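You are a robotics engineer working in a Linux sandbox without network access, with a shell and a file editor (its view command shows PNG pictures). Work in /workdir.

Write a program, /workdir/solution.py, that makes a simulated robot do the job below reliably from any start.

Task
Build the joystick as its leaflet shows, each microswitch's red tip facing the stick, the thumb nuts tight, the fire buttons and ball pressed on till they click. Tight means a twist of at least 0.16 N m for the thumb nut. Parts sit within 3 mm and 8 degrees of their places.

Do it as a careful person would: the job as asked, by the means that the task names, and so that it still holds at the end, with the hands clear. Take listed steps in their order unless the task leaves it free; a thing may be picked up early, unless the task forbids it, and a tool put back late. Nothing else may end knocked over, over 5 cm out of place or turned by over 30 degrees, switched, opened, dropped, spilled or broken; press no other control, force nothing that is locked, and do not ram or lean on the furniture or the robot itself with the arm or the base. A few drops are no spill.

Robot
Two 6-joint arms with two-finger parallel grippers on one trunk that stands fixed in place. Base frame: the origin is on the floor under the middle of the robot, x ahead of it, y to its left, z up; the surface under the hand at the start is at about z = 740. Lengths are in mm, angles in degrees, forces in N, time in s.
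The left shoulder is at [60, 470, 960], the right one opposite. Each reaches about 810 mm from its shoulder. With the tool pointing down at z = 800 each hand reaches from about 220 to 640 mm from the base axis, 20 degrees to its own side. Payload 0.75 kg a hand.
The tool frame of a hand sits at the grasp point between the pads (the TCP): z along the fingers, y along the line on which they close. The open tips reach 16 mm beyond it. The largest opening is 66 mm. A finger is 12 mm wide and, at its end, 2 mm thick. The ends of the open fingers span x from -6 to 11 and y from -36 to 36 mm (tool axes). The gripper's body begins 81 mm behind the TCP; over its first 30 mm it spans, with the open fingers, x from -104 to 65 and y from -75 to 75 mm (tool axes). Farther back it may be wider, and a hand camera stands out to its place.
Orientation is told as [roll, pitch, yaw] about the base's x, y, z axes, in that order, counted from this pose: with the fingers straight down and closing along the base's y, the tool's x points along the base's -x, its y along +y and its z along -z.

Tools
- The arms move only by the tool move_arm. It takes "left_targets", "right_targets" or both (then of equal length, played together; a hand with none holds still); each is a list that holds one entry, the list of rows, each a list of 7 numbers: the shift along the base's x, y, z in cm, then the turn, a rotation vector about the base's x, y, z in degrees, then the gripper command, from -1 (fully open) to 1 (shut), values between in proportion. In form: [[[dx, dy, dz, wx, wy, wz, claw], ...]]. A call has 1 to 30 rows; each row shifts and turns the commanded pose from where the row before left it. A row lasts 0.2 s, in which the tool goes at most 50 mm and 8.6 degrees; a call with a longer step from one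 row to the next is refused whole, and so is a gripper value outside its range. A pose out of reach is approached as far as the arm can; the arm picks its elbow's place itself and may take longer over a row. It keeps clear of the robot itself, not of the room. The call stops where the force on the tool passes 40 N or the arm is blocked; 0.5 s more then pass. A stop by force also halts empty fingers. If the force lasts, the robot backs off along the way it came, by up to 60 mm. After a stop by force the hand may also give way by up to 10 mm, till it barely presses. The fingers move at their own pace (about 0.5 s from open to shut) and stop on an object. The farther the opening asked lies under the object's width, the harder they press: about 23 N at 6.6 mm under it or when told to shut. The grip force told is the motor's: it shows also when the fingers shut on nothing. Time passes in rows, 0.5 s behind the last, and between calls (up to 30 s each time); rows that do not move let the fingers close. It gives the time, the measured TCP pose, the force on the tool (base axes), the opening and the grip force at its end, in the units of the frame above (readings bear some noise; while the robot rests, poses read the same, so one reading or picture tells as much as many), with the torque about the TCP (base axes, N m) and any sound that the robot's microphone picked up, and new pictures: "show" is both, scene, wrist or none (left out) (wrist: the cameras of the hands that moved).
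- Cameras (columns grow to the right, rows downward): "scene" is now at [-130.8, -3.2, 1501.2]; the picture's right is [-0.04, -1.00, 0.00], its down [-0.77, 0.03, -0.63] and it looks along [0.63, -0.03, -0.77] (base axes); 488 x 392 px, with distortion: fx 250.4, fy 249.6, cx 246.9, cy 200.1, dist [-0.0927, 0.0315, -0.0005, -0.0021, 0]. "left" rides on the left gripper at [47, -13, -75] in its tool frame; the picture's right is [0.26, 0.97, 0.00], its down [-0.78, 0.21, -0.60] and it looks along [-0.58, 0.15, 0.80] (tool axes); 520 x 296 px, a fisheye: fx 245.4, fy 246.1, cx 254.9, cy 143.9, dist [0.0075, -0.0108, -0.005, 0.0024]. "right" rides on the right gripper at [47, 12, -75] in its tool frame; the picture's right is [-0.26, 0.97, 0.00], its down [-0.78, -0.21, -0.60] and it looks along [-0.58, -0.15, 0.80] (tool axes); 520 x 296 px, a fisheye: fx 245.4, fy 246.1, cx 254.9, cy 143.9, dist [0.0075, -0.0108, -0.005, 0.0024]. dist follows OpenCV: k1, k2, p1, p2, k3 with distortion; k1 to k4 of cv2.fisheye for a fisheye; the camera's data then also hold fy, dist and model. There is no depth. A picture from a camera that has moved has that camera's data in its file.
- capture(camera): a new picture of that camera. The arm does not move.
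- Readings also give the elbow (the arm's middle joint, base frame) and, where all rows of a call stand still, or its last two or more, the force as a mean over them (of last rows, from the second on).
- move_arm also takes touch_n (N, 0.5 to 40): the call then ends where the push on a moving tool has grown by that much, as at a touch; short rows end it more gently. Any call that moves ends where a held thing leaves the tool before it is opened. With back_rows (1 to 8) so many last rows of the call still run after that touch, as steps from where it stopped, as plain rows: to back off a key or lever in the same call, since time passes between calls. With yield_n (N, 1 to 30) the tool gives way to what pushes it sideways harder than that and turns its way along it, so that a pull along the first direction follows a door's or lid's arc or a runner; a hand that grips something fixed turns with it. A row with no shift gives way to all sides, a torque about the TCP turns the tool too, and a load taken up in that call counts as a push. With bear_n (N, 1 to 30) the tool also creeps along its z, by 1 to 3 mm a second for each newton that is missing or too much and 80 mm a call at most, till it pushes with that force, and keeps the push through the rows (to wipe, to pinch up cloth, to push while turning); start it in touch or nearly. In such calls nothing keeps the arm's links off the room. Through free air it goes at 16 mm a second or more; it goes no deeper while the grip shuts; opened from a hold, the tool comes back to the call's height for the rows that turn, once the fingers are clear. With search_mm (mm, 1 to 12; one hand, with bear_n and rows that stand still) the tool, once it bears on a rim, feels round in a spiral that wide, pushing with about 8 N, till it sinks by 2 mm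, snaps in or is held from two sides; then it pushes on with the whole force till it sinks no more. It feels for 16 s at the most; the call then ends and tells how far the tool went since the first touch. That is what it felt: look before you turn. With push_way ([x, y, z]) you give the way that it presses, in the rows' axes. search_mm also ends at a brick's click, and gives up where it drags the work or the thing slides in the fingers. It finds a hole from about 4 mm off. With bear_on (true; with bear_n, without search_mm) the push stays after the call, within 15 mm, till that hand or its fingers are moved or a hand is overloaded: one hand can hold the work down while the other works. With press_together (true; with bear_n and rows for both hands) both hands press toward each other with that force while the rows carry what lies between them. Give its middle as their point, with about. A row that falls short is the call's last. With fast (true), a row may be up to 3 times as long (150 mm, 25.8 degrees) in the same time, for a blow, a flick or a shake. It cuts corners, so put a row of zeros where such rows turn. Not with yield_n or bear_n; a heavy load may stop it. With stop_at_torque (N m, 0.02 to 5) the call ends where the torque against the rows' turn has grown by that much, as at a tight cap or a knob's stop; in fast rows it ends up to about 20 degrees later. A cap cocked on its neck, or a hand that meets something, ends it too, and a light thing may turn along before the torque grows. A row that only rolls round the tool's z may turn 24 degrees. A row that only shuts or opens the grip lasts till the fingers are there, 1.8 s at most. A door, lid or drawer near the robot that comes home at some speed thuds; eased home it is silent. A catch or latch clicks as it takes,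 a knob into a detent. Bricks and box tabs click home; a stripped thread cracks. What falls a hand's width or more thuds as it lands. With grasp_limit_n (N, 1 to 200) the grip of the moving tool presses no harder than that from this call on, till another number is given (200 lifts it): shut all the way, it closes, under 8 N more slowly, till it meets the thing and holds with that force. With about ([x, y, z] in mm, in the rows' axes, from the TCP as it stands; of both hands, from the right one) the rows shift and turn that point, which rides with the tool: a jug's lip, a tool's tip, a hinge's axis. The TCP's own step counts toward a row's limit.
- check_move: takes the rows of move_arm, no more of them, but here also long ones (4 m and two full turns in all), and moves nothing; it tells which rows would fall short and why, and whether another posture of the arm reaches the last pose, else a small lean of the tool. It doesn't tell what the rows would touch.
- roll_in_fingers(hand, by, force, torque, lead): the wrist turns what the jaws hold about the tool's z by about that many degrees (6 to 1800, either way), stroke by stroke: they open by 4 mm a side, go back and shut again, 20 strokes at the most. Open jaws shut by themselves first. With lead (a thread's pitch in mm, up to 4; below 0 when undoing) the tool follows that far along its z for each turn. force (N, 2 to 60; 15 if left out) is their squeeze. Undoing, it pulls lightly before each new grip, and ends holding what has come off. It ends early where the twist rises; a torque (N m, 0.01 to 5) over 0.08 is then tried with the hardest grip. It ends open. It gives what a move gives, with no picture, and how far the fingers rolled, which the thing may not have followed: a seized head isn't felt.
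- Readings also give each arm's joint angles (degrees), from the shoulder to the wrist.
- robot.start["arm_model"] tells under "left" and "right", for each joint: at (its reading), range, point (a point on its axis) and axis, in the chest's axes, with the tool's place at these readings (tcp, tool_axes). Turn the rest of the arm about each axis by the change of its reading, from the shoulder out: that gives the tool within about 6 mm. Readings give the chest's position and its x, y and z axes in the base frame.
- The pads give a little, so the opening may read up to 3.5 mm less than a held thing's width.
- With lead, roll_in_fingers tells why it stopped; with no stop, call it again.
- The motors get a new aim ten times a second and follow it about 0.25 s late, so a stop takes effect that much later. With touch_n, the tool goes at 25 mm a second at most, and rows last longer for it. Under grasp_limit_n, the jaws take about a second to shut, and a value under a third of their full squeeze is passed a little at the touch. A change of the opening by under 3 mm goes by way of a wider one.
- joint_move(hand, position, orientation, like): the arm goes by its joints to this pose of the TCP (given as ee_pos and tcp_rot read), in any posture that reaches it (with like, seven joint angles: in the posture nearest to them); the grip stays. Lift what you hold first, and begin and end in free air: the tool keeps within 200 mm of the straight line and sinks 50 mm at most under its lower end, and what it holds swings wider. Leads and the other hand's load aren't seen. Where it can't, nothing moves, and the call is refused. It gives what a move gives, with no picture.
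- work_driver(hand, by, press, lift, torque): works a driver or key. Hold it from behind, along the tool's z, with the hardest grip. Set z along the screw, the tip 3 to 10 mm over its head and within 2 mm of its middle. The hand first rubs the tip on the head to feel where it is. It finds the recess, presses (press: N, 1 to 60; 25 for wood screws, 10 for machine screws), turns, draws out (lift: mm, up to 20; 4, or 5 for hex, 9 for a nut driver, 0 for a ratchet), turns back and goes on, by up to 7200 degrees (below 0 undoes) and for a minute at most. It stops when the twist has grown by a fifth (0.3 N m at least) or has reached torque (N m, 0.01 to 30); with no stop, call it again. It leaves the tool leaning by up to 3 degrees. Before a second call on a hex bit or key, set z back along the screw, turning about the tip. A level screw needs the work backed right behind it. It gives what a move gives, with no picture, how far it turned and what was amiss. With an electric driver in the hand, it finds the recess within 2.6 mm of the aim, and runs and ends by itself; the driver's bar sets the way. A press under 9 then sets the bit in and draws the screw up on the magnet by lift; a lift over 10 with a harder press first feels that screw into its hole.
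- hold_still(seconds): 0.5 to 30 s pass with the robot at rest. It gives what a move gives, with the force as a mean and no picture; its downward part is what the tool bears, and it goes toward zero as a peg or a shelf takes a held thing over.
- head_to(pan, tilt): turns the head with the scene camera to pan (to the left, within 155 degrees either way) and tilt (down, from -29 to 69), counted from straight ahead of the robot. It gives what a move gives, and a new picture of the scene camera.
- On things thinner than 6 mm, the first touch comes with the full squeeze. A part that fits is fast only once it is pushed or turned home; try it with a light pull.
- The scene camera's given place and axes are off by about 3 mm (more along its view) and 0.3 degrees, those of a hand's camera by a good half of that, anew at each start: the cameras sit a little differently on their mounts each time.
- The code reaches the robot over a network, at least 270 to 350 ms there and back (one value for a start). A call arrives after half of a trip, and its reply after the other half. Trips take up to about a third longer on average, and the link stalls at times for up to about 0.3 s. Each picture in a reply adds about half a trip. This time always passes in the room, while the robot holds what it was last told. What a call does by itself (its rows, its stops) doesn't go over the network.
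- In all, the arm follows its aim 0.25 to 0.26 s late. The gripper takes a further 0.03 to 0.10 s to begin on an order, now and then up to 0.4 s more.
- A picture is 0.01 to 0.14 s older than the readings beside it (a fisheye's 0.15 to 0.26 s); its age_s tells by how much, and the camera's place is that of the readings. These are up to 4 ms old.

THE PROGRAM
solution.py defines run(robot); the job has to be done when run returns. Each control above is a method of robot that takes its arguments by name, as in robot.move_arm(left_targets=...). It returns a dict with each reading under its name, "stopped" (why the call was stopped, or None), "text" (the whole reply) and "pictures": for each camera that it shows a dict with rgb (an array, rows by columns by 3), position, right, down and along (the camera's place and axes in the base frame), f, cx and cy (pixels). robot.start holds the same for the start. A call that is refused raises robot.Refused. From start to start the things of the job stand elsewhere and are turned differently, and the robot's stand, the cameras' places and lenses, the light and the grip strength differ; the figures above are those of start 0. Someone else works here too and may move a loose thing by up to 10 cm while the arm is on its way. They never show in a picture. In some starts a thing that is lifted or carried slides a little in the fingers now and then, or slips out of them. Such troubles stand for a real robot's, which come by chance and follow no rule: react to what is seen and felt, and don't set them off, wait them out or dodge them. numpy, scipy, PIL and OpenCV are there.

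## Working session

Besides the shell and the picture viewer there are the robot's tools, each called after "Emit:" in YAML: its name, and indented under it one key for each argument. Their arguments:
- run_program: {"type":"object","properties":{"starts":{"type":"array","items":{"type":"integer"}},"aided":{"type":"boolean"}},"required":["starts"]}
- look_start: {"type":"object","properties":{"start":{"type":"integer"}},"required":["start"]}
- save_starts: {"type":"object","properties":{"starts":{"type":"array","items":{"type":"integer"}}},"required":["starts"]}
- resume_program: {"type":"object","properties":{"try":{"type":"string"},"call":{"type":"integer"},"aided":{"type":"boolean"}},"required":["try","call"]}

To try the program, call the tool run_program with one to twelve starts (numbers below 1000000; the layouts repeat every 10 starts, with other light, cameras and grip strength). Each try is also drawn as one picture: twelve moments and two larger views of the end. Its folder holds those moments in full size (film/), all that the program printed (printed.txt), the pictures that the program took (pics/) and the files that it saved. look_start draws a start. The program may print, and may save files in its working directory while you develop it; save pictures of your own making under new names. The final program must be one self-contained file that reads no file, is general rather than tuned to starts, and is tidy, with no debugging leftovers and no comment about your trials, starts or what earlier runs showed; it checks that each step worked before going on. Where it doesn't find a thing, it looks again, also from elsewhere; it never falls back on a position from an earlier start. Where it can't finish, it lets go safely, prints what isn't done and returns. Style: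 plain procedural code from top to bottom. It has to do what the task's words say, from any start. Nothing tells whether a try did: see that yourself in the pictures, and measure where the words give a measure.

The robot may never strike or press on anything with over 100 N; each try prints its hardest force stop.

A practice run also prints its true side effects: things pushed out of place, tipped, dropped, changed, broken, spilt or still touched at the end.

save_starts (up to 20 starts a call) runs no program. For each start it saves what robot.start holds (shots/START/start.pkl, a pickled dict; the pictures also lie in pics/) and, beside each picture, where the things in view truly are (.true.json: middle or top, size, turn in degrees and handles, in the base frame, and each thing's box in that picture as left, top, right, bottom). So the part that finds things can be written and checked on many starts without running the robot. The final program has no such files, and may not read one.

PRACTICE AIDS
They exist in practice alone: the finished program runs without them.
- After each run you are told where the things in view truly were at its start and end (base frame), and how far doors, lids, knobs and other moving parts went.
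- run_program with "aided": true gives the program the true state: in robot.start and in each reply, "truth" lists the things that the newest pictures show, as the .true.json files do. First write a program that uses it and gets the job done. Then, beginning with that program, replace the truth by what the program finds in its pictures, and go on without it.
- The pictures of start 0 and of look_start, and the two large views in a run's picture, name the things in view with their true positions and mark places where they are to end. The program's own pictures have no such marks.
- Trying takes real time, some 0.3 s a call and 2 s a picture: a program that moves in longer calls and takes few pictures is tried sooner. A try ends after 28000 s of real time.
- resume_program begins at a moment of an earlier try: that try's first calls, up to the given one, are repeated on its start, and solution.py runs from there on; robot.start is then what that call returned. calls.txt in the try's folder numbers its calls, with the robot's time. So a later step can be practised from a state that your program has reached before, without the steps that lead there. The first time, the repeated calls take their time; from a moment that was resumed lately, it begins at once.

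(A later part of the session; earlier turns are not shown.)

Emit:
run_program:
  starts: [100,101,102,103,104,105,106,107,108,109,111,117]
  aided: false

```text
start 100: the program ran to its end; ended at 1980 s after 812 calls; force stops 0; side effects: none; picture: runs/051_start100/film.png
truly, at the start (base frame, mm): joystick case middle [365.0, 152.0, 765.0], turned -120.0 degrees; centring bush middle [506.0, 42.0, 746.0], turned 173.0 degrees; microswitch middle [373.0, -44.0, 745.0], turned 110.0 degrees; microswitch middle [449.0, 321.0, 745.0], turned -61.0 degrees; microswitch middle [586.0, 475.0, 745.0], turned -64.0 degrees; microswitch middle [633.0, 53.0, 745.0], turned -82.0 degrees; stick shaft middle [671.0, 302.0, 788.0], turned -79.0 degrees; gate plate middle [632.0, 295.0, 761.0], turned -79.0 degrees; joystick cover middle [618.0, -105.0, 747.0], turned -92.0 degrees; dust washer middle [436.0, -189.0, 745.0], turned -69.0 degrees; thumb nut middle [536.0, 90.0, 747.0], turned 77.0 degrees; fire button middle [675.0, 188.0, 754.0], turned -32.0 degrees; thumb nut middle [451.0, -60.0, 747.0], turned 41.0 degrees; fire button middle [583.0, 193.0, 754.0], turned 83.0 degrees; ball top middle [351.0, -150.0, 756.0], turned 14.0 degrees; parts rest middle [649.0, 298.0, 749.0], turned -79.0 degrees
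truly, at the end (base frame, mm): joystick case middle [275.0, -2.0, 765.0], turned 83.0 degrees; stick shaft middle [273.0, -19.0, 788.0], turned 101.0 degrees; gate plate middle [273.0, -19.0, 774.0], turned -97.0 degrees; joystick cover middle [275.0, -1.0, 787.0], turned 83.0 degrees; dust washer middle [273.0, -19.0, 799.0], turned 15.0 degrees; thumb nut middle [285.0, 76.0, 791.0], turned -2.0 degrees; fire button middle [254.0, 46.0, 781.0], turned -11.0 degrees; thumb nut middle [265.0, -80.0, 791.0], turned -6.0 degrees; fire button middle [307.0, 39.0, 781.0], turned 75.0 degrees; ball top middle [273.0, -19.0, 832.0], turned 6.0 degrees; four keycap middle [481.0, -479.0, 746.0], turned -85.0 degrees; five keycap middle [483.0, -426.0, 746.0], turned -65.0 degrees; equals keycap middle [539.0, -477.0, 746.0], turned -77.0 degrees; three keycap middle [535.0, -426.0, 746.0], turned -112.0 degrees; keypad case middle [522.0, -610.0, 749.0], turned -90.0 degrees; nine keycap middle [588.0, -478.0, 746.0], turned -71.0 degrees
The joystick is built.

start 101: the program ran to its end; ended at 2195 s after 889 calls; force stops 0; side effects: none; picture: runs/051_start101/film.png
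truly, at the start (base frame, mm): joystick case middle [567.0, -64.0, 765.0], turned -91.0 degrees; centring bush middle [639.0, 96.0, 746.0], turned 145.0 degrees; microswitch middle [463.0, 126.0, 745.0], turned 128.0 degrees; microswitch middle [377.0, 292.0, 745.0], turned 54.0 degrees; microswitch middle [593.0, 326.0, 745.0], turned -151.0 degrees; microswitch middle [492.0, 202.0, 745.0], turned -105.0 degrees; stick shaft middle [683.0, 220.0, 788.0], turned -91.0 degrees; gate plate middle [643.0, 220.0, 761.0], turned -91.0 degrees; joystick cover middle [626.0, -324.0, 747.0], turned 83.0 degrees; dust washer middle [378.0, -209.0, 745.0], turned -57.0 degrees; thumb nut middle [444.0, -160.0, 747.0], turned 15.0 degrees; fire button middle [389.0, 77.0, 754.0], turned 179.0 degrees; thumb nut middle [461.0, -253.0, 747.0], turned -122.0 degrees; fire button middle [461.0, -44.0, 754.0], turned 121.0 degrees; ball top middle [298.0, -218.0, 756.0], turned 115.0 degrees; parts rest middle [661.0, 220.0, 749.0], turned -91.0 degrees
truly, at the end (base frame, mm): joystick case middle [283.0, -75.0, 765.0], turned -87.0 degrees; joystick cover middle [283.0, -75.0, 787.0], turned -87.0 degrees; dust washer middle [283.0, -57.0, 799.0], turned 123.0 degrees; thumb nut middle [278.0, 4.0, 791.0], turned -153.0 degrees; fire button middle [259.0, -120.0, 781.0], turned -96.0 degrees; thumb nut middle [287.0, -154.0, 791.0], turned 151.0 degrees; fire button middle [313.0, -117.0, 781.0], turned 153.0 degrees; ball top middle [283.0, -57.0, 832.0], turned -153.0 degrees; eight keycap middle [480.0, -468.0, 746.0], turned -105.0 degrees; plus keycap middle [483.0, -522.0, 746.0], turned -68.0 degrees; five keycap middle [483.0, -577.0, 746.0], turned -65.0 degrees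; four keycap middle [481.0, -630.0, 746.0], turned -85.0 degrees; one keycap middle [534.0, -519.0, 746.0], turned -96.0 degrees; seven keycap middle [535.0, -468.0, 746.0], turned -114.0 degrees; three keycap middle [534.0, -577.0, 746.0], turned -112.0 degrees; equals keycap middle [539.0, -627.0, 746.0], turned -77.0 degrees
Trying again, as the case is not where it was.
The joystick is built.

start 102: the program ran to its end; ended at 1973 s after 826 calls; force stops 0; side effects: none; picture: runs/051_start102/film.png
truly, at the start (base frame, mm): joystick case middle [560.0, 75.0, 765.0], turned 23.0 degrees; centring bush middle [422.0, 282.0, 746.0], turned 36.0 degrees; microswitch middle [461.0, 333.0, 745.0], turned -172.0 degrees; microswitch middle [387.0, 92.0, 745.0], turned -117.0 degrees; microswitch middle [352.0, 242.0, 745.0], turned 157.0 degrees; microswitch middle [407.0, 156.0, 745.0], turned -99.0 degrees; stick shaft middle [648.0, 252.0, 788.0], turned -83.0 degrees; gate plate middle [609.0, 248.0, 761.0], turned -83.0 degrees; joystick cover middle [627.0, -195.0, 747.0], turned -87.0 degrees; dust washer middle [392.0, -240.0, 745.0], turned -163.0 degrees; thumb nut middle [519.0, -49.0, 747.0], turned -155.0 degrees; fire button middle [478.0, -317.0, 754.0], turned 27.0 degrees; thumb nut middle [475.0, -145.0, 747.0], turned -168.0 degrees; fire button middle [474.0, -257.0, 754.0], turned 26.0 degrees; ball top middle [356.0, -8.0, 756.0], turned 53.0 degrees; parts rest middle [627.0, 250.0, 749.0], turned -83.0 degrees
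truly, at the end (base frame, mm): joystick case middle [269.0, -65.0, 765.0], turned -100.0 degrees; microswitch middle [293.0, -40.0, 765.0], turned -10.0 degrees; microswitch middle [278.0, -68.0, 765.0], turned -100.0 degrees; microswitch middle [251.0, -53.0, 765.0], turned 170.0 degrees; microswitch middle [265.0, -26.0, 765.0], turned 80.0 degrees; stick shaft middle [271.0, -47.0, 788.0], turned 80.0 degrees; gate plate middle [272.0, -47.0, 774.0], turned -100.0 degrees; joystick cover middle [269.0, -65.0, 787.0], turned -100.0 degrees; dust washer middle [272.0, -47.0, 799.0], turned 55.0 degrees; thumb nut middle [254.0, -142.0, 791.0], turned -47.0 degrees; fire button middle [287.0, -113.0, 781.0], turned -118.0 degrees; thumb nut middle [283.0, 13.0, 791.0], turned -19.0 degrees; fire button middle [234.0, -103.0, 781.0], turned -138.0 degrees; ball top middle [271.0, -47.0, 832.0], turned 35.0 degrees; plus keycap middle [483.0, -472.0, 746.0], turned -68.0 degrees; five keycap middle [483.0, -527.0, 746.0], turned -65.0 degrees
The joystick is built.

start 103: the program ran to its end; ended at 2031 s after 804 calls; force stops 0; side effects: none; picture: runs/051_start103/film.png
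truly, at the start (base frame, mm): joystick case middle [364.0, -24.0, 765.0], turned 123.0 degrees; centring bush middle [587.0, 78.0, 746.0], turned 170.0 degrees; microswitch middle [702.0, 300.0, 745.0], turned 24.0 degrees; microswitch middle [377.0, 155.0, 745.0], turned 82.0 degrees; microswitch middle [401.0, 231.0, 745.0], turned -179.0 degrees; microswitch middle [475.0, 304.0, 745.0], turned 56.0 degrees; stick shaft middle [536.0, 191.0, 788.0], turned -65.0 degrees; gate plate middle [500.0, 174.0, 761.0], turned -65.0 degrees; joystick cover middle [653.0, -160.0, 747.0], turned -88.0 degrees; dust washer middle [519.0, 36.0, 745.0], turned 33.0 degrees; thumb nut middle [578.0, -335.0, 747.0], turned 5.0 degrees; fire button middle [447.0, -415.0, 754.0], turned -102.0 degrees; thumb nut middle [666.0, -326.0, 747.0], turned 146.0 degrees; fire button middle [516.0, -48.0, 754.0], turned 130.0 degrees; ball top middle [362.0, -205.0, 756.0], turned -72.0 degrees; parts rest middle [516.0, 181.0, 749.0], turned -65.0 degrees
truly, at the end (base frame, mm): joystick case middle [267.0, -39.0, 765.0], turned -94.0 degrees; stick shaft middle [268.0, -19.0, 788.0], turned 176.0 degrees; joystick cover middle [267.0, -39.0, 787.0], turned -94.0 degrees; dust washer middle [267.0, -17.0, 799.0], turned 89.0 degrees; thumb nut middle [261.0, -118.0, 791.0], turned -147.0 degrees; fire button middle [291.0, -84.0, 781.0], turned 100.0 degrees; thumb nut middle [272.0, 40.0, 791.0], turned 24.0 degrees; fire button middle [237.0, -81.0, 781.0], turned -69.0 degrees; ball top middle [362.0, -205.0, 756.0], turned -72.0 degrees; eight keycap middle [480.0, -468.0, 746.0], turned -105.0 degrees; plus keycap middle [483.0, -522.0, 746.0], turned -68.0 degrees; five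 keycap middle [483.0, -577.0, 746.0], turned -65.0 degrees; four keycap middle [481.0, -630.0, 746.0], turned -85.0 degrees; one keycap middle [534.0, -519.0, 746.0], turned -96.0 degrees; seven keycap middle [535.0, -468.0, 746.0], turned -114.0 degrees; three keycap middle [534.0, -577.0, 746.0], turned -112.0 degrees
Trying again, as the switch is not where it was.
Trying again, as the case is not where it was.
Trying again, as a part in the case is out of reach.
Trying again, as a part in the case is out of reach.
Trying again, as a part in the case is out of reach.
Trying again, as a part in the case is out of reach.
Trying again, as a part in the case is out of reach.
Trying again, as a part in the case is out of reach.
Trying again, as a part in the case is out of reach.
Stopped, as a part in the case is out of reach. Not done: washer, ball.

start 104: the program ran to its end; ended at 2064 s after 831 calls; force stops 1, the hardest at 40 N; side effects: none; picture: runs/051_start104/film.png
truly, at the start (base frame, mm): joystick case middle [549.0, -71.0, 765.0], turned -112.0 degrees; centring bush middle [334.0, 84.0, 746.0], turned -176.0 degrees; microswitch middle [427.0, 150.0, 745.0], turned 68.0 degrees; microswitch middle [403.0, 2.0, 745.0], turned 9.0 degrees; microswitch middle [507.0, 259.0, 745.0], turned 102.0 degrees; microswitch middle [641.0, 162.0, 745.0], turned 9.0 degrees; stick shaft middle [572.0, 149.0, 788.0], turned -69.0 degrees; gate plate middle [535.0, 135.0, 761.0], turned -69.0 degrees; joystick cover middle [607.0, -359.0, 747.0], turned 79.0 degrees; dust washer middle [677.0, -186.0, 745.0], turned -141.0 degrees; thumb nut middle [409.0, -408.0, 747.0], turned 142.0 degrees; fire button middle [493.0, -294.0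, 754.0], turned 4.0 degrees; thumb nut middle [431.0, 67.0, 747.0], turned 138.0 degrees; fire button middle [519.0, -214.0, 754.0], turned 140.0 degrees; ball top middle [416.0, -86.0, 756.0], turned -75.0 degrees; parts rest middle [552.0, 141.0, 749.0], turned -69.0 degrees
truly, at the end (base frame, mm): joystick case middle [284.0, -57.0, 765.0], turned -115.0 degrees; stick shaft middle [292.0, -41.0, 788.0], turned -174.0 degrees; gate plate middle [292.0, -40.0, 774.0], turned -115.0 degrees; joystick cover middle [284.0, -57.0, 787.0], turned -115.0 degrees; dust washer middle [292.0, -41.0, 799.0], turned 2.0 degrees; thumb nut middle [250.0, -128.0, 791.0], turned 50.0 degrees; fire button middle [240.0, -85.0, 781.0], turned 7.0 degrees; thumb nut middle [317.0, 15.0, 791.0], turned -93.0 degrees; fire button middle [289.0, -109.0, 781.0], turned -175.0 degrees; ball top middle [292.0, -41.0, 832.0], turned 80.0 degrees; eight keycap middle [481.0, -518.0, 746.0], turned -105.0 degrees; plus keycap middle [484.0, -572.0, 746.0], turned -68.0 degrees; five keycap middle [483.0, -626.0, 746.0], turned -65.0 degrees; seven keycap middle [535.0, -517.0, 746.0], turned -114.0 degrees; one keycap middle [534.0, -569.0, 746.0], turned -96.0 degrees; three keycap middle [535.0, -626.0, 746.0], turned -112.0 degrees
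The joystick is built.

start 105: the program ran to its end; ended at 2189 s after 874 calls; force stops 0; side effects: none; picture: runs/051_start105/film.png
truly, at the start (base frame, mm): joystick case middle [475.0, 161.0, 765.0], turned 92.0 degrees; centring bush middle [356.0, 251.0, 746.0], turned -17.0 degrees; microswitch middle [441.0, 431.0, 745.0], turned -75.0 degrees; microswitch middle [361.0, 62.0, 745.0], turned 153.0 degrees; microswitch middle [457.0, 309.0, 745.0], turned 47.0 degrees; microswitch middle [615.0, 162.0, 745.0], turned -38.0 degrees; stick shaft middle [651.0, 290.0, 788.0], turned -108.0 degrees; gate plate middle [613.0, 302.0, 761.0], turned -108.0 degrees; joystick cover middle [599.0, -120.0, 747.0], turned -86.0 degrees; dust washer middle [337.0, -181.0, 745.0], turned 148.0 degrees; thumb nut middle [478.0, -10.0, 747.0], turned 134.0 degrees; fire button middle [578.0, 84.0, 754.0], turned 176.0 degrees; thumb nut middle [390.0, -11.0, 747.0], turned -96.0 degrees; fire button middle [585.0, 24.0, 754.0], turned -156.0 degrees; ball top middle [319.0, -50.0, 756.0], turned -117.0 degrees; parts rest middle [630.0, 297.0, 749.0], turned -108.0 degrees
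truly, at the end (base frame, mm): joystick case middle [264.0, -52.0, 765.0], turned -76.0 degrees; joystick cover middle [265.0, -52.0, 787.0], turned -75.0 degrees; dust washer middle [260.0, -34.0, 799.0], turned -105.0 degrees; thumb nut middle [284.0, -129.0, 791.0], turned 129.0 degrees; fire button middle [302.0, -87.0, 781.0], turned -9.0 degrees; thumb nut middle [245.0, 24.0, 791.0], turned -111.0 degrees; fire button middle [250.0, -101.0, 781.0], turned 3.0 degrees; ball top middle [259.0, -35.0, 832.0], turned -58.0 degrees; five keycap middle [483.0, -476.0, 746.0], turned -65.0 degrees; four keycap middle [481.0, -529.0, 746.0], turned -85.0 degrees; plus keycap middle [483.0, -422.0, 746.0], turned -68.0 degrees; eight keycap middle [481.0, -368.0, 746.0], turned -105.0 degrees; three keycap middle [535.0, -476.0, 746.0], turned -112.0 degrees; equals keycap middle [539.0, -527.0, 746.0], turned -77.0 degrees; one keycap middle [534.0, -419.0, 746.0], turned -96.0 degrees; seven keycap middle [535.0, -367.0, 746.0], turned -114.0 degrees
Trying again, as the bush is not where it was.
Trying again, as the nut is cocked on its stud.
The joystick is built.

start 106: the program ran to its end; ended at 1978 s after 809 calls; force stops 0; side effects: none; picture: runs/051_start106/film.png
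truly, at the start (base frame, mm): joystick case middle [608.0, -92.0, 765.0], turned 28.0 degrees; centring bush middle [438.0, -89.0, 746.0], turned 87.0 degrees; microswitch middle [561.0, 100.0, 745.0], turned -73.0 degrees; microswitch middle [428.0, 270.0, 745.0], turned -77.0 degrees; microswitch middle [512.0, 156.0, 745.0], turned -124.0 degrees; microswitch middle [367.0, -29.0, 745.0], turned 55.0 degrees; stick shaft middle [667.0, 123.0, 788.0], turned -93.0 degrees; gate plate middle [627.0, 125.0, 761.0], turned -93.0 degrees; joystick cover middle [620.0, -360.0, 747.0], turned 106.0 degrees; dust washer middle [406.0, -277.0, 745.0], turned -160.0 degrees; thumb nut middle [499.0, -315.0, 747.0], turned -80.0 degrees; fire button middle [404.0, -147.0, 754.0], turned 120.0 degrees; thumb nut middle [314.0, -347.0, 747.0], turned -160.0 degrees; fire button middle [495.0, -446.0, 754.0], turned 13.0 degrees; ball top middle [454.0, 34.0, 756.0], turned 158.0 degrees; parts rest middle [645.0, 124.0, 749.0], turned -93.0 degrees
truly, at the end (base frame, mm): joystick case middle [265.0, -34.0, 765.0], turned -107.0 degrees; joystick cover middle [264.0, -35.0, 787.0], turned -106.0 degrees; dust washer middle [270.0, -17.0, 799.0], turned 21.0 degrees; thumb nut middle [288.0, 41.0, 791.0], turned -91.0 degrees; fire button middle [226.0, -69.0, 781.0], turned 148.0 degrees; thumb nut middle [243.0, -110.0, 791.0], turned -55.0 degrees; fire button middle [278.0, -85.0, 781.0], turned 144.0 degrees; ball top middle [269.0, -17.0, 832.0], turned -153.0 degrees; eight keycap middle [481.0, -518.0, 746.0], turned -105.0 degrees; plus keycap middle [484.0, -572.0, 746.0], turned -68.0 degrees; five keycap middle [483.0, -626.0, 746.0], turned -65.0 degrees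; seven keycap middle [535.0, -517.0, 746.0], turned -114.0 degrees; one keycap middle [534.0, -569.0, 746.0], turned -96.0 degrees; three keycap middle [535.0, -626.0, 746.0], turned -112.0 degrees; two keycap middle [591.0, -517.0, 746.0], turned -93.0 degrees; equals keycap middle [539.0, -677.0, 746.0], turned -77.0 degrees
Trying again, as the case has slipped out of the fingers.
Trying again, as the switch is not where it was.
Trying again, as the case is not where it was.
The joystick is built.

start 107: the program ran to its end; ended at 2092 s after 857 calls; force stops 0; side effects: none; picture: runs/051_start107/film.png
truly, at the start (base frame, mm): joystick case middle [577.0, 145.0, 765.0], turned 173.0 degrees; centring bush middle [339.0, 157.0, 746.0], turned -175.0 degrees; microswitch middle [486.0, 415.0, 745.0], turned -98.0 degrees; microswitch middle [474.0, 262.0, 745.0], turned 101.0 degrees; microswitch middle [414.0, 303.0, 745.0], turned 86.0 degrees; microswitch middle [340.0, 358.0, 745.0], turned -131.0 degrees; stick shaft middle [657.0, 336.0, 788.0], turned -93.0 degrees; gate plate middle [617.0, 338.0, 761.0], turned -93.0 degrees; joystick cover middle [622.0, -99.0, 747.0], turned -88.0 degrees; dust washer middle [466.0, -83.0, 745.0], turned 61.0 degrees; thumb nut middle [567.0, 27.0, 747.0], turned -58.0 degrees; fire button middle [354.0, -220.0, 754.0], turned 50.0 degrees; thumb nut middle [495.0, -237.0, 747.0], turned 53.0 degrees; fire button middle [512.0, 41.0, 754.0], turned 50.0 degrees; ball top middle [415.0, -145.0, 756.0], turned -162.0 degrees; eight keycap middle [481.0, -318.0, 746.0], turned -105.0 degrees
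truly, at the end (base frame, mm): joystick case middle [286.0, -27.0, 765.0], turned -97.0 degrees; stick shaft middle [290.0, -8.0, 788.0], turned 81.0 degrees; joystick cover middle [287.0, -27.0, 787.0], turned -97.0 degrees; dust washer middle [289.0, -9.0, 799.0], turned -125.0 degrees; thumb nut middle [296.0, 52.0, 791.0], turned 64.0 degrees; fire button middle [254.0, -67.0, 781.0], turned -92.0 degrees; thumb nut middle [276.0, -105.0, 791.0], turned 173.0 degrees; fire button middle [308.0, -74.0, 781.0], turned 118.0 degrees; ball top middle [290.0, -8.0, 832.0], turned 10.0 degrees; four keycap middle [481.0, -479.0, 746.0], turned -85.0 degrees; five keycap middle [483.0, -426.0, 746.0], turned -65.0 degrees; equals keycap middle [539.0, -477.0, 746.0], turned -77.0 degrees; three keycap middle [535.0, -426.0, 746.0], turned -112.0 degrees; keypad case middle [522.0, -610.0, 749.0], turned -90.0 degrees; nine keycap middle [588.0, -478.0, 746.0], turned -71.0 degrees; zero keycap middle [588.0, -425.0, 746.0], turned -98.0 degrees
Trying again, as the case did not come up.
Trying again, as the button is not where it was.
Trying again, as the button has slipped out of the fingers.
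The joystick is built.

start 108: the program ran to its end; ended at 2683 s after 1106 calls; force stops 1, the hardest at 40 N; side effects: none; picture: runs/051_start108/film.png
truly, at the start (base frame, mm): joystick case middle [430.0, 142.0, 765.0], turned 15.0 degrees; centring bush middle [591.0, 205.0, 746.0], turned 50.0 degrees; microswitch middle [646.0, 222.0, 745.0], turned 170.0 degrees; microswitch middle [487.0, 357.0, 745.0], turned -160.0 degrees; microswitch middle [406.0, 322.0, 745.0], turned -109.0 degrees; microswitch middle [418.0, 514.0, 745.0], turned -97.0 degrees; stick shaft middle [640.0, 347.0, 788.0], turned -56.0 degrees; gate plate middle [607.0, 324.0, 761.0], turned -56.0 degrees; joystick cover middle [594.0, -184.0, 747.0], turned -92.0 degrees; dust washer middle [449.0, -224.0, 745.0], turned -133.0 degrees; thumb nut middle [538.0, -27.0, 747.0], turned -54.0 degrees; fire button middle [403.0, -129.0, 754.0], turned 141.0 degrees; thumb nut middle [582.0, 107.0, 747.0], turned -131.0 degrees; fire button middle [375.0, 26.0, 754.0], turned 135.0 degrees; ball top middle [469.0, -141.0, 756.0], turned -98.0 degrees; parts rest middle [622.0, 334.0, 749.0], turned -56.0 degrees
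truly, at the end (base frame, mm): joystick case middle [276.0, -23.0, 765.0], turned -101.0 degrees; joystick cover middle [277.0, -24.0, 787.0], turned -101.0 degrees; dust washer middle [280.0, -6.0, 799.0], turned 55.0 degrees; thumb nut middle [261.0, -101.0, 791.0], turned 39.0 degrees; fire button middle [295.0, -72.0, 781.0], turned -53.0 degrees; thumb nut middle [290.0, 54.0, 791.0], turned 56.0 degrees; fire button middle [242.0, -62.0, 781.0], turned 102.0 degrees; ball top middle [280.0, -5.0, 832.0], turned 71.0 degrees; four keycap middle [481.0, -479.0, 746.0], turned -85.0 degrees; five keycap middle [483.0, -426.0, 746.0], turned -65.0 degrees; plus keycap middle [483.0, -372.0, 746.0], turned -68.0 degrees; equals keycap middle [539.0, -477.0, 746.0], turned -77.0 degrees; three keycap middle [535.0, -426.0, 746.0], turned -112.0 degrees; eight keycap middle [481.0, -318.0, 746.0], turned -105.0 degrees; keypad case middle [522.0, -610.0, 749.0], turned -90.0 degrees; one keycap middle [534.0, -369.0, 746.0], turned -96.0 degrees
Trying again, as the switch is not where it was.
Trying again, as the nut has slipped out of the fingers.
Trying again, as the nut is not where it was.
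Trying again, as the nut does not sit as it should.
Trying again, as the nut does not sit as it should.
The joystick is built.

start 109: the program ran to its end; ended at 2098 s after 859 calls; force stops 0; side effects: none; picture: runs/051_start109/film.png
truly, at the start (base frame, mm): joystick case middle [582.0, 62.0, 765.0], turned 179.0 degrees; centring bush middle [490.0, -101.0, 746.0], turned 121.0 degrees; microswitch middle [579.0, 400.0, 745.0], turned 115.0 degrees; microswitch middle [410.0, 271.0, 745.0], turned 172.0 degrees; microswitch middle [439.0, 380.0, 745.0], turned -98.0 degrees; microswitch middle [360.0, 101.0, 745.0], turned 71.0 degrees; stick shaft middle [583.0, 220.0, 788.0], turned -80.0 degrees; gate plate middle [544.0, 213.0, 761.0], turned -80.0 degrees; joystick cover middle [604.0, -254.0, 747.0], turned -95.0 degrees; dust washer middle [497.0, -284.0, 745.0], turned 177.0 degrees; thumb nut middle [297.0, -46.0, 747.0], turned -29.0 degrees; fire button middle [474.0, -171.0, 754.0], turned 67.0 degrees; thumb nut middle [391.0, -287.0, 747.0], turned 106.0 degrees; fire button middle [655.0, -53.0, 754.0], turned 93.0 degrees; ball top middle [432.0, -47.0, 756.0], turned 38.0 degrees; eight keycap middle [480.0, -418.0, 746.0], turned -105.0 degrees
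truly, at the end (base frame, mm): joystick case middle [275.0, -41.0, 765.0], turned -95.0 degrees; microswitch middle [297.0, -14.0, 765.0], turned -5.0 degrees; microswitch middle [269.0, -2.0, 765.0], turned 85.0 degrees; microswitch middle [257.0, -31.0, 765.0], turned 175.0 degrees; microswitch middle [285.0, -42.0, 765.0], turned -95.0 degrees; stick shaft middle [278.0, -23.0, 788.0], turned 144.0 degrees; gate plate middle [277.0, -22.0, 774.0], turned 85.0 degrees; joystick cover middle [275.0, -41.0, 787.0], turned -95.0 degrees; dust washer middle [278.0, -23.0, 799.0], turned -71.0 degrees; thumb nut middle [268.0, -119.0, 791.0], turned -45.0 degrees; fire button middle [245.0, -82.0, 781.0], turned -118.0 degrees; thumb nut middle [282.0, 38.0, 791.0], turned 15.0 degrees; fire button middle [298.0, -87.0, 781.0], turned -40.0 degrees; ball top middle [278.0, -23.0, 832.0], turned -146.0 degrees; plus keycap middle [483.0, -472.0, 746.0], turned -68.0 degrees; five keycap middle [483.0, -527.0, 746.0], turned -65.0 degrees
Trying again, as the fingers did not get down to the nut.
Trying again, as the nut is cocked on its stud.
The joystick is built.

start 111: the program ran to its end; ended at 2074 s after 835 calls; force stops 0; side effects: none; picture: runs/051_start111/film.png
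truly, at the start (base frame, mm): joystick case middle [567.0, -64.0, 765.0], turned -91.0 degrees; centring bush middle [639.0, 96.0, 746.0], turned 145.0 degrees; microswitch middle [463.0, 126.0, 745.0], turned 128.0 degrees; microswitch middle [377.0, 292.0, 745.0], turned 54.0 degrees; microswitch middle [593.0, 326.0, 745.0], turned -151.0 degrees; microswitch middle [492.0, 202.0, 745.0], turned -105.0 degrees; stick shaft middle [683.0, 220.0, 788.0], turned -91.0 degrees; gate plate middle [643.0, 220.0, 761.0], turned -91.0 degrees; joystick cover middle [626.0, -324.0, 747.0], turned 83.0 degrees; dust washer middle [378.0, -209.0, 745.0], turned -57.0 degrees; thumb nut middle [444.0, -160.0, 747.0], turned 15.0 degrees; fire button middle [389.0, 77.0, 754.0], turned 179.0 degrees; thumb nut middle [461.0, -253.0, 747.0], turned -122.0 degrees; fire button middle [461.0, -44.0, 754.0], turned 121.0 degrees; ball top middle [298.0, -218.0, 756.0], turned 115.0 degrees; parts rest middle [661.0, 220.0, 749.0], turned -91.0 degrees
truly, at the end (base frame, mm): joystick case middle [265.0, -85.0, 765.0], turned -100.0 degrees; joystick cover middle [265.0, -85.0, 787.0], turned -99.0 degrees; dust washer middle [269.0, -67.0, 799.0], turned 156.0 degrees; thumb nut middle [278.0, -7.0, 791.0], turned -49.0 degrees; fire button middle [231.0, -124.0, 781.0], turned -90.0 degrees; thumb nut middle [252.0, -163.0, 791.0], turned -109.0 degrees; fire button middle [285.0, -133.0, 781.0], turned 156.0 degrees; ball top middle [268.0, -67.0, 832.0], turned -166.0 degrees; eight keycap middle [480.0, -468.0, 746.0], turned -105.0 degrees; plus keycap middle [483.0, -522.0, 746.0], turned -68.0 degrees; five keycap middle [483.0, -577.0, 746.0], turned -65.0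 degrees; four keycap middle [481.0, -630.0, 746.0], turned -85.0 degrees; one keycap middle [534.0, -519.0, 746.0], turned -96.0 degrees; seven keycap middle [535.0, -468.0, 746.0], turned -114.0 degrees; three keycap middle [534.0, -577.0, 746.0], turned -112.0 degrees; equals keycap middle [539.0, -627.0, 746.0], turned -77.0 degrees
Trying again, as the nut is not where it was.
Trying again, as the case is not where it was.
The joystick is built.

start 117: the program ran to its end; ended at 1876 s after 768 calls; force stops 0; side effects: none; picture: runs/051_start117/film.png
truly, at the start (base frame, mm): joystick case middle [577.0, 145.0, 765.0], turned 173.0 degrees; centring bush middle [339.0, 157.0, 746.0], turned -175.0 degrees; microswitch middle [486.0, 415.0, 745.0], turned -98.0 degrees; microswitch middle [474.0, 262.0, 745.0], turned 101.0 degrees; microswitch middle [414.0, 303.0, 745.0], turned 86.0 degrees; microswitch middle [340.0, 358.0, 745.0], turned -131.0 degrees; stick shaft middle [657.0, 336.0, 788.0], turned -93.0 degrees; gate plate middle [617.0, 338.0, 761.0], turned -93.0 degrees; joystick cover middle [622.0, -99.0, 747.0], turned -88.0 degrees; dust washer middle [466.0, -83.0, 745.0], turned 61.0 degrees; thumb nut middle [567.0, 27.0, 747.0], turned -58.0 degrees; fire button middle [354.0, -220.0, 754.0], turned 50.0 degrees; thumb nut middle [495.0, -237.0, 747.0], turned 53.0 degrees; fire button middle [512.0, 41.0, 754.0], turned 50.0 degrees; ball top middle [415.0, -145.0, 756.0], turned -162.0 degrees; eight keycap middle [481.0, -318.0, 746.0], turned -105.0 degrees
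truly, at the end (base frame, mm): joystick case middle [291.0, -22.0, 765.0], turned -100.0 degrees; stick shaft middle [294.0, -3.0, 788.0], turned 80.0 degrees; joystick cover middle [291.0, -22.0, 787.0], turned -100.0 degrees; dust washer middle [294.0, -4.0, 799.0], turned -84.0 degrees; thumb nut middle [305.0, 56.0, 791.0], turned 100.0 degrees; fire button middle [310.0, -70.0, 781.0], turned -140.0 degrees; thumb nut middle [277.0, -100.0, 791.0], turned -44.0 degrees; fire button middle [257.0, -61.0, 781.0], turned 154.0 degrees; ball top middle [294.0, -3.0, 832.0], turned -172.0 degrees; four keycap middle [481.0, -479.0, 746.0], turned -85.0 degrees; five keycap middle [483.0, -426.0, 746.0], turned -65.0 degrees; plus keycap middle [483.0, -372.0, 746.0], turned -68.0 degrees; equals keycap middle [539.0, -477.0, 746.0], turned -77.0 degrees; three keycap middle [535.0, -426.0, 746.0], turned -112.0 degrees; eight keycap middle [481.0, -318.0, 746.0], turned -105.0 degrees; keypad case middle [522.0, -610.0, 749.0], turned -90.0 degrees
The joystick is built.
```

```bash
cd /workdir; cat dev/mont.py | head -30; ls runs/051_start103/pics | grep png | tail -42 | tr '\n' ' '; echo; cat runs/051_start103/printed.txt | head -20; ls -la --time-style=full-iso runs/051_start1*/film.png | awk '{print $7, $9}'
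```

```text
import sys,pickle,cv2,numpy as np
def pic(path):
    if path.endswith('.png'): return cv2.imread(path)
    r=pickle.load(open(path,'rb')); p=list(r['pictures'].values())[0]; return p['rgb'][:,:,::-1].copy()
if __name__=='__main__':
    import argparse
    a=argparse.ArgumentParser(); a.add_argument('d'); a.add_argument('n',nargs='+'); a.add_argument('-s',type=float,default=1.7); a.add_argument('-c',type=int,default=2)
    a.add_argument('-r',default=None); a.add_argument('-o',default='/workdir/tmp/a.png'); a.add_argument('-g',type=float,default=1.0); a.add_argument('-f',type=int,default=1)
    a=a.parse_args(); ims=[]
    for n in a.n:
        im=pic(f'{a.d}/{n}' + ('' if '.' in n else '.pkl'))
        if a.r: x0,y0,x1,y1=map(int,a.r.split(',')); im=im[y0:y1,x0:x1]
        if a.f: im=im[::-1,::-1]
        im=(255*(im/255.)**a.g).astype(np.uint8)
        im=cv2.resize(im,None,fx=a.s,fy=a.s,interpolation=cv2.INTER_CUBIC)
        cv2.putText(im,n[-22:],(3,14),0,0.5,(0,255,255),1); ims.append(im)
    while len(ims)%a.c: ims.append(ims[0]*0)
    cv2.imwrite(a.o,np.vstack([np.hstack(ims[i:i+a.c]) for i in range(0,len(ims),a.c)]))
679_right.png 691_right.png 702_right.png 713_right.png 725_right.png 738_right.png 740_scene.png 742_right.png 744_scene.png 746_right.png 748_scene.png 750_right.png 753_right.png 766_right.png 768_right.png 777_right.png 779_scene.png 781_right.png 783_right.png 791_right.png 793_right.png 803_right.png 805_scene.png 807_left.png 809_left.png 816_left.png 818_left.png 830_left.png 832_scene.png 834_left.png 836_scene.png 838_left.png 840_scene.png 842_left.png 844_scene.png 846_left.png 848_scene.png 850_left.png 852_scene.png 854_left.png 856_scene.png 858_left.png 
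Trying again, as the switch is not where it was.
Trying again, as the case is not where it was.
Trying again, as a part in the case is out of reach.
Trying again, as a part in the case is out of reach.
Trying again, as a part in the case is out of reach.
Trying again, as a part in the case is out of reach.
Trying again, as a part in the case is out of reach.
Trying again, as a part in the case is out of reach.
Trying again, as a part in the case is out of reach.
Stopped, as a part in the case is out of reach. Not done: washer, ball.
00:00:00.000000000 runs/051_start100/film.png
00:00:00.000000000 runs/051_start101/film.png
00:00:00.000000000 runs/051_start102/film.png
00:00:00.000000000 runs/051_start103/film.png
00:00:00.000000000 runs/051_start104/film.png
00:00:00.000000000 runs/051_start105/film.png
00:00:00.000000000 runs/051_start106/film.png
00:00:00.000000000 runs/051_start107/film.png
00:00:00.000000000 runs/051_start108/film.png
00:00:00.000000000 runs/051_start109/film.png
00:00:00.000000000 runs/051_start111/film.png
00:00:00.000000000 runs/051_start117/film.png
```

View /workdir/runs/051_start103/film.png

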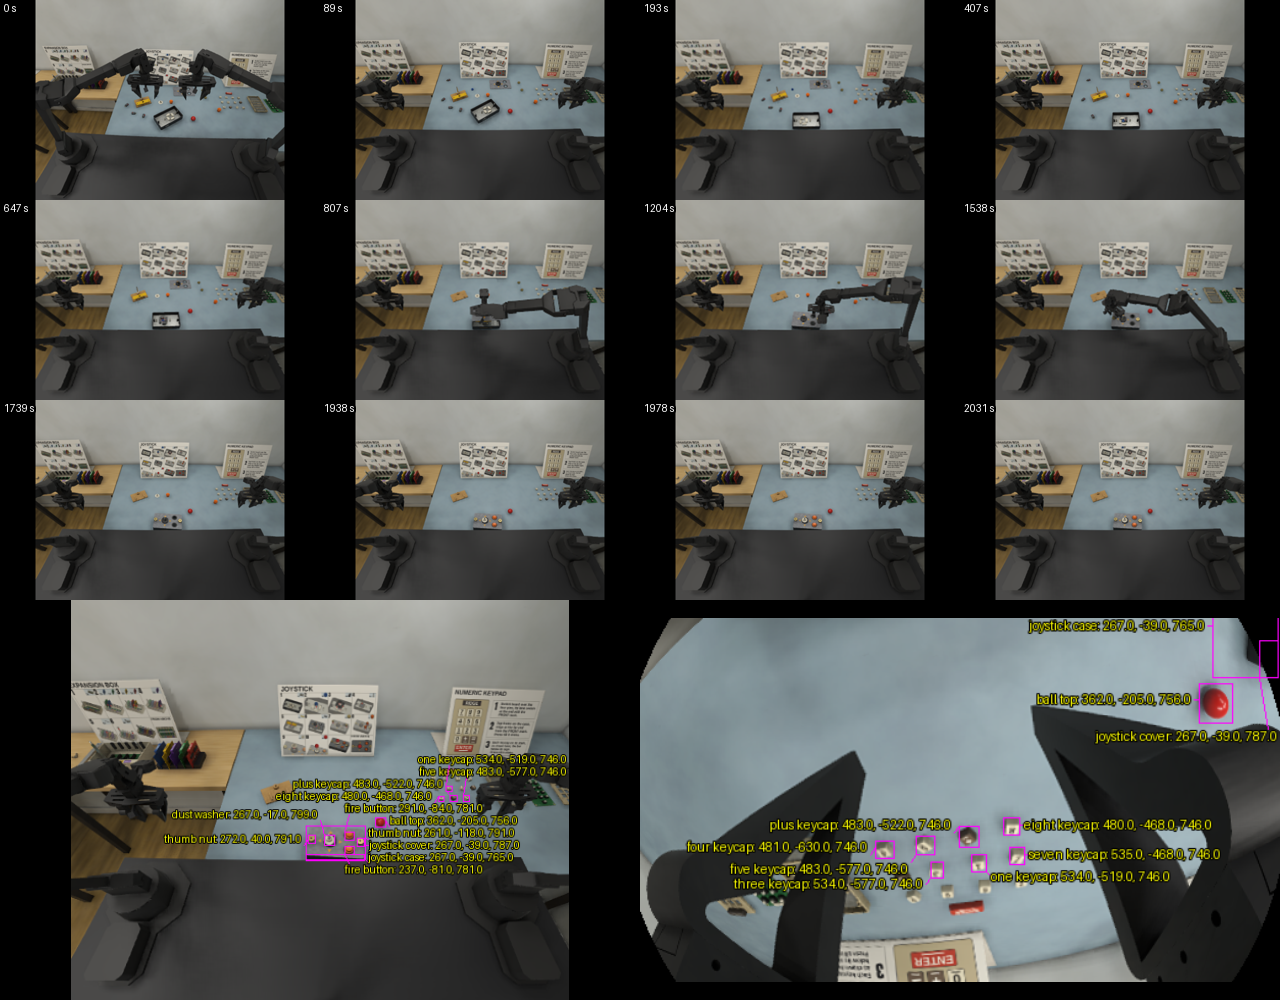

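```bash
cd /workdir; cmp solution.py tmp/final_C.py && echo same; wc -l solution.py; python3 -m py_compile solution.py && echo ok; grep -n "open(\|truth\|pickle\|imwrite\|np.load\|\.save(" solution.py | head; ls runs | tail -15
```

```text
same
1980 solution.py
ok
050_start79
050_start80
050_start81
051_start100
051_start101
051_start102
051_start103
051_start104
051_start105
051_start106
051_start107
051_start108
051_start109
051_start111
051_start117
```

```bash
cd /workdir; for r in runs/051_start*; do echo "== $r"; grep -iv "^ *$" $r/printed.txt | cut -c1-170 | tail -25; done | head -220
```

```text
== runs/051_start100
The joystick is built.
== runs/051_start101
Trying again, as the case is not where it was.
The joystick is built.
== runs/051_start102
The joystick is built.
== runs/051_start103
Trying again, as the switch is not where it was.
Trying again, as the case is not where it was.
Trying again, as a part in the case is out of reach.
Trying again, as a part in the case is out of reach.
Trying again, as a part in the case is out of reach.
Trying again, as a part in the case is out of reach.
Trying again, as a part in the case is out of reach.
Trying again, as a part in the case is out of reach.
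Trying again, as a part in the case is out of reach.
Stopped, as a part in the case is out of reach. Not done: washer, ball.
== runs/051_start104
The joystick is built.
== runs/051_start105
Trying again, as the bush is not where it was.
Trying again, as the nut is cocked on its stud.
The joystick is built.
== runs/051_start106
Trying again, as the case has slipped out of the fingers.
Trying again, as the switch is not where it was.
Trying again, as the case is not where it was.
The joystick is built.
== runs/051_start107
Trying again, as the case did not come up.
Trying again, as the button is not where it was.
Trying again, as the button has slipped out of the fingers.
The joystick is built.
== runs/051_start108
Trying again, as the switch is not where it was.
Trying again, as the nut has slipped out of the fingers.
Trying again, as the nut is not where it was.
Trying again, as the nut does not sit as it should.
Trying again, as the nut does not sit as it should.
The joystick is built.
== runs/051_start109
Trying again, as the fingers did not get down to the nut.
Trying again, as the nut is cocked on its stud.
The joystick is built.
== runs/051_start111
Trying again, as the nut is not where it was.
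Trying again, as the case is not where it was.
The joystick is built.
== runs/051_start117
The joystick is built.
```

```bash
cd /workdir; cat dev/mont.py; ls runs/051_start100; ls runs/051_start100/pics | grep png | wc -l; ls runs/051_start100/pics | grep png | tr '\n' ' ' | cut -c1-3000; echo; head -5 runs/051_start100/calls.txt; grep -n "^def " solution.py | tail -60
```

```text
import sys,pickle,cv2,numpy as np
def pic(path):
    if path.endswith('.png'): return cv2.imread(path)
    r=pickle.load(open(path,'rb')); p=list(r['pictures'].values())[0]; return p['rgb'][:,:,::-1].copy()
if __name__=='__main__':
    import argparse
    a=argparse.ArgumentParser(); a.add_argument('d'); a.add_argument('n',nargs='+'); a.add_argument('-s',type=float,default=1.7); a.add_argument('-c',type=int,default=2)
    a.add_argument('-r',default=None); a.add_argument('-o',default='/workdir/tmp/a.png'); a.add_argument('-g',type=float,default=1.0); a.add_argument('-f',type=int,default=1)
    a=a.parse_args(); ims=[]
    for n in a.n:
        im=pic(f'{a.d}/{n}' + ('' if '.' in n else '.pkl'))
        if a.r: x0,y0,x1,y1=map(int,a.r.split(',')); im=im[y0:y1,x0:x1]
        if a.f: im=im[::-1,::-1]
        im=(255*(im/255.)**a.g).astype(np.uint8)
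        im=cv2.resize(im,None,fx=a.s,fy=a.s,interpolation=cv2.INTER_CUBIC)
        cv2.putText(im,n[-22:],(3,14),0,0.5,(0,255,255),1); ims.append(im)
    while len(ims)%a.c: ims.append(ims[0]*0)
    cv2.imwrite(a.o,np.vstack([np.hstack(ims[i:i+a.c]) for i in range(0,len(ims),a.c)]))
calls.txt
film
film.png
pics
printed.txt
solution.py
159
000_left.png 000_right.png 000_scene.png 002_left.png 005_left.png 009_right.png 011_right.png 014_scene.png 015_scene.png 017_left.png 021_left.png 024_left.png 029_right.png 032_right.png 035_right.png 039_scene.png 042_left.png 045_scene.png 047_left.png 066_scene.png 068_left.png 071_left.png 074_left.png 076_left.png 080_right.png 083_right.png 085_right.png 088_right.png 092_scene.png 094_left.png 098_left.png 115_scene.png 117_left.png 121_left.png 131_left.png 133_left.png 147_left.png 157_left.png 159_scene.png 161_right.png 164_left.png 166_left.png 176_left.png 179_left.png 184_left.png 190_left.png 192_scene.png 194_left.png 196_left.png 204_left.png 206_left.png 211_left.png 217_left.png 219_scene.png 221_right.png 224_left.png 228_left.png 242_scene.png 244_left.png 246_left.png 257_left.png 259_left.png 265_left.png 270_left.png 273_scene.png 275_right.png 277_right.png 279_right.png 281_right.png 290_right.png 292_right.png 296_right.png 301_right.png 304_scene.png 306_left.png 314_left.png 316_left.png 327_left.png 329_scene.png 331_left.png 333_left.png 340_left.png 342_left.png 354_left.png 356_scene.png 358_right.png 361_right.png 364_right.png 373_right.png 375_right.png 385_right.png 388_scene.png 390_right.png 393_right.png 401_right.png 411_right.png 417_right.png 422_right.png 433_right.png 442_right.png 453_right.png 464_right.png 475_right.png 486_right.png 498_right.png 509_right.png 520_right.png 531_right.png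 542_right.png 554_right.png 556_scene.png 558_left.png 560_left.png 571_scene.png 573_left.png 575_left.png 582_left.png 590_left.png 597_left.png 603_left.png 613_left.png 623_left.png 635_left.png 646_left.png 657_left.png 669_left.png 680_left.png 691_left.png 703_left.png 712_left.png 724_left.png 735_left.png 737_scene.png 739_left.png 742_left.png 752_left.png 754_left.png 767_left.png 769_scene.png 771_left.png 773_left.png 790_scene.png 792_left.png 795_left.png 805_left.png 807_left.png 818_left.png 820_scene.png 822_right.png 824_right.png 831_right.png 833_right.png 845_right.png 847_scene.png 849_right.png 851_right.png 858_right.png 860_right.png 868_right.png 

1 3.0 s move_arm
2 4.0 s move_arm
3 5.4 s move_arm
4 6.5 s move_arm
5 10.1 s move_arm
1170:def examine(hand, kind, guess, heading=None, sure=False):
1195:def guesses_at(kind, near):
1210:def find(kind, near=(300, 0)):
1220:def lose_case():
1225:def study_case(hand, turns):
1237:def is_gripped(hand):
1242:def check_grip(hand):
1247:def grip(hand, kind, way, pose, lift):
1262:def find_flange(hand, way):
1272:def take(plan, lift=22):
1305:def see_held(hand, pic):
1319:def let_go(hand, width, rise=30):
1332:def lay_down(hand, place):
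1345:def wake_up(robot):
1362:def get_bearings():
1380:def clutter_near(poses, margin, solids=FOOTPRINT):
1388:def shift(kind, T, reserved=(), depth=0):
1414:def clear_away(cells, reserved, depth=0):
1433:def drags():
1446:def plan_drag(cost, hand, poses):
1456:def drag_case(plan):
1463:def bring_case():
1494:def get_ready():
1508:def see_case(hand, pic, seat):
1519:def over(hand, seat, height):
1524:def part_error(hand, seat):
1529:def follow_pivot(hand, pic):
1543:def look_down(hand, seat):
1556:def wrist_turns(hand, q, error, point):
1561:def amends(hand, goal):
1567:def line_up(hand, goal):
1576:def height_of(hand, seat):
1580:def sink(hand, seat, floor):
1590:def rub(hand, seat, radius, push):
1600:def feel_floor(hand, seat):
1612:def has_tipped(hand):
1624:def start_thread(hand, seat):
1637:def push_in(hand, seat, radius):
1650:def enter(hand, seat):
1682:def look_again(hand):
1694:def see_fitted(hand):
1712:def is_astray(pose):
1716:def take_back(hand, pose):
1731:def touch_top(hand, point):
1747:def bear(hand, force):
1753:def tamp(hand, pose):
1765:def press_till_click(hand):
1772:def grip_nut(hand, seat, height, offset):
1792:def roll(hand, angle, step, **options):
1797:def screw_down(hand, seat):
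1818:def bring_home(hand):
1851:def holder():
1855:def fetch(kind):
1877:def put_in(hand):
1902:def build_in(kind):
1914:def put_away(hand):
1928:def recover(trouble):
1942:def persist(action, *arguments):
1959:def stand_clear():
1970:def run(robot):
```

```bash
cd /workdir; sed -n '/^def run/,$p' solution.py; sed -n 1,60p solution.py
```

```text
def run(robot):
    try:
        wake_up(robot)
        persist(get_ready)
        for kind in STEPS:
            persist(build_in, kind)
        print("The joystick is built.")
    except MISHAPS as trouble:
        left = [kind for kind in STEPS if len(free_seats(kind)) or (now["unchecked"] and built[-1][0] == kind)]
        print(f"Stopped, as {trouble}. Not done: {', '.join(left)}.")
    stand_clear()
"""Builds the joystick of the leaflet. Lengths are in mm, angles in degrees, poses 4 x 4 in the base frame."""
import itertools

import cv2
import numpy as np
from scipy.optimize import least_squares
from scipy.spatial.transform import Rotation

TABLE = 740.0
HANDS = ("left", "right")
OTHER = dict(left="right", right="left")
UP = np.array([0.0, 0.0, 1.0])


class Trouble(Exception):
    """A step did not work."""


MISHAPS = (Trouble, LookupError, ValueError, cv2.error)   # the others come of a picture or a plan that holds nothing of use


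# ------------------------------------------------------------------------------------------ poses

def frame(shift=(0, 0, 0), turn=(0, 0, 0)):
    """The pose of a shift and a rotation vector."""
    T = np.eye(4)
    T[:3, :3] = cv2.Rodrigues(np.radians(np.array(turn, float)))[0]
    T[:3, 3] = shift
    return T


def flat(x, y, z=0.0, yaw=0.0):
    return frame((x, y, z), (0, 0, yaw))


def inv(T):
    out = np.eye(4)
    out[:3, :3] = T[:3, :3].T
    out[:3, 3] = -T[:3, :3].T @ T[:3, 3]
    return out


def apply(T, points):
    return np.asarray(points, float) @ T[:3, :3].T + T[:3, 3]


def turn_of(T):
    return Rotation.from_matrix(T[:3, :3]).as_rotvec(degrees=True)


def six(T):
    return np.r_[T[:3, 3], turn_of(T)]


def yaw_of(T):
    return np.degrees(np.arctan2(T[1, 0], T[0, 0]))


def tilt_of(T):
    return np.degrees(np.arccos(np.clip(T[2, 2], -1, 1)))
```

```bash
cd /workdir; grep -n "^STEPS" -A3 solution.py; python3 - <<'E'
import cv2,numpy as np,glob,os
ims=[]
for n in ['265_left','270_left','296_right','301_right','327_left','354_left','385_right','554_right','735_left','767_left','818_left','845_right']:
    im=cv2.imread(f'runs/051_start100/pics/{n}.png')[::-1,::-1].copy()
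    cv2.putText(im,n,(3,14),0,0.5,(0,255,255),1); ims.append(im)
cv2.imwrite('tmp/a.png',np.vstack([np.hstack(ims[i:i+3]) for i in range(0,12,3)]))
E
grep -n "roll_in" runs/051_start100/calls.txt | head -3
```

```text
570:STEPS = {kind: dict(zip(("seats", "turns", "clear", "entry", "home", "release", "gap"), step)) for kind, step in dict(
571-    bush=([flat(STICK, 0, 8.5, 29)], range(0, 360, 90), 22, 4.7, 3.3, 0.8, 12),
572-    switch=([flat(STICK, 0, 0, 90 * k) @ flat(20.5, 6, 20.1) for k in range(4)], (0,), 20, 5.2, 2.0, 0, 3.2),
573-    shaft=([flat(STICK, 0, 9)], ANY_TURN, 30, 11.5, 3.0, 0, 14),
```

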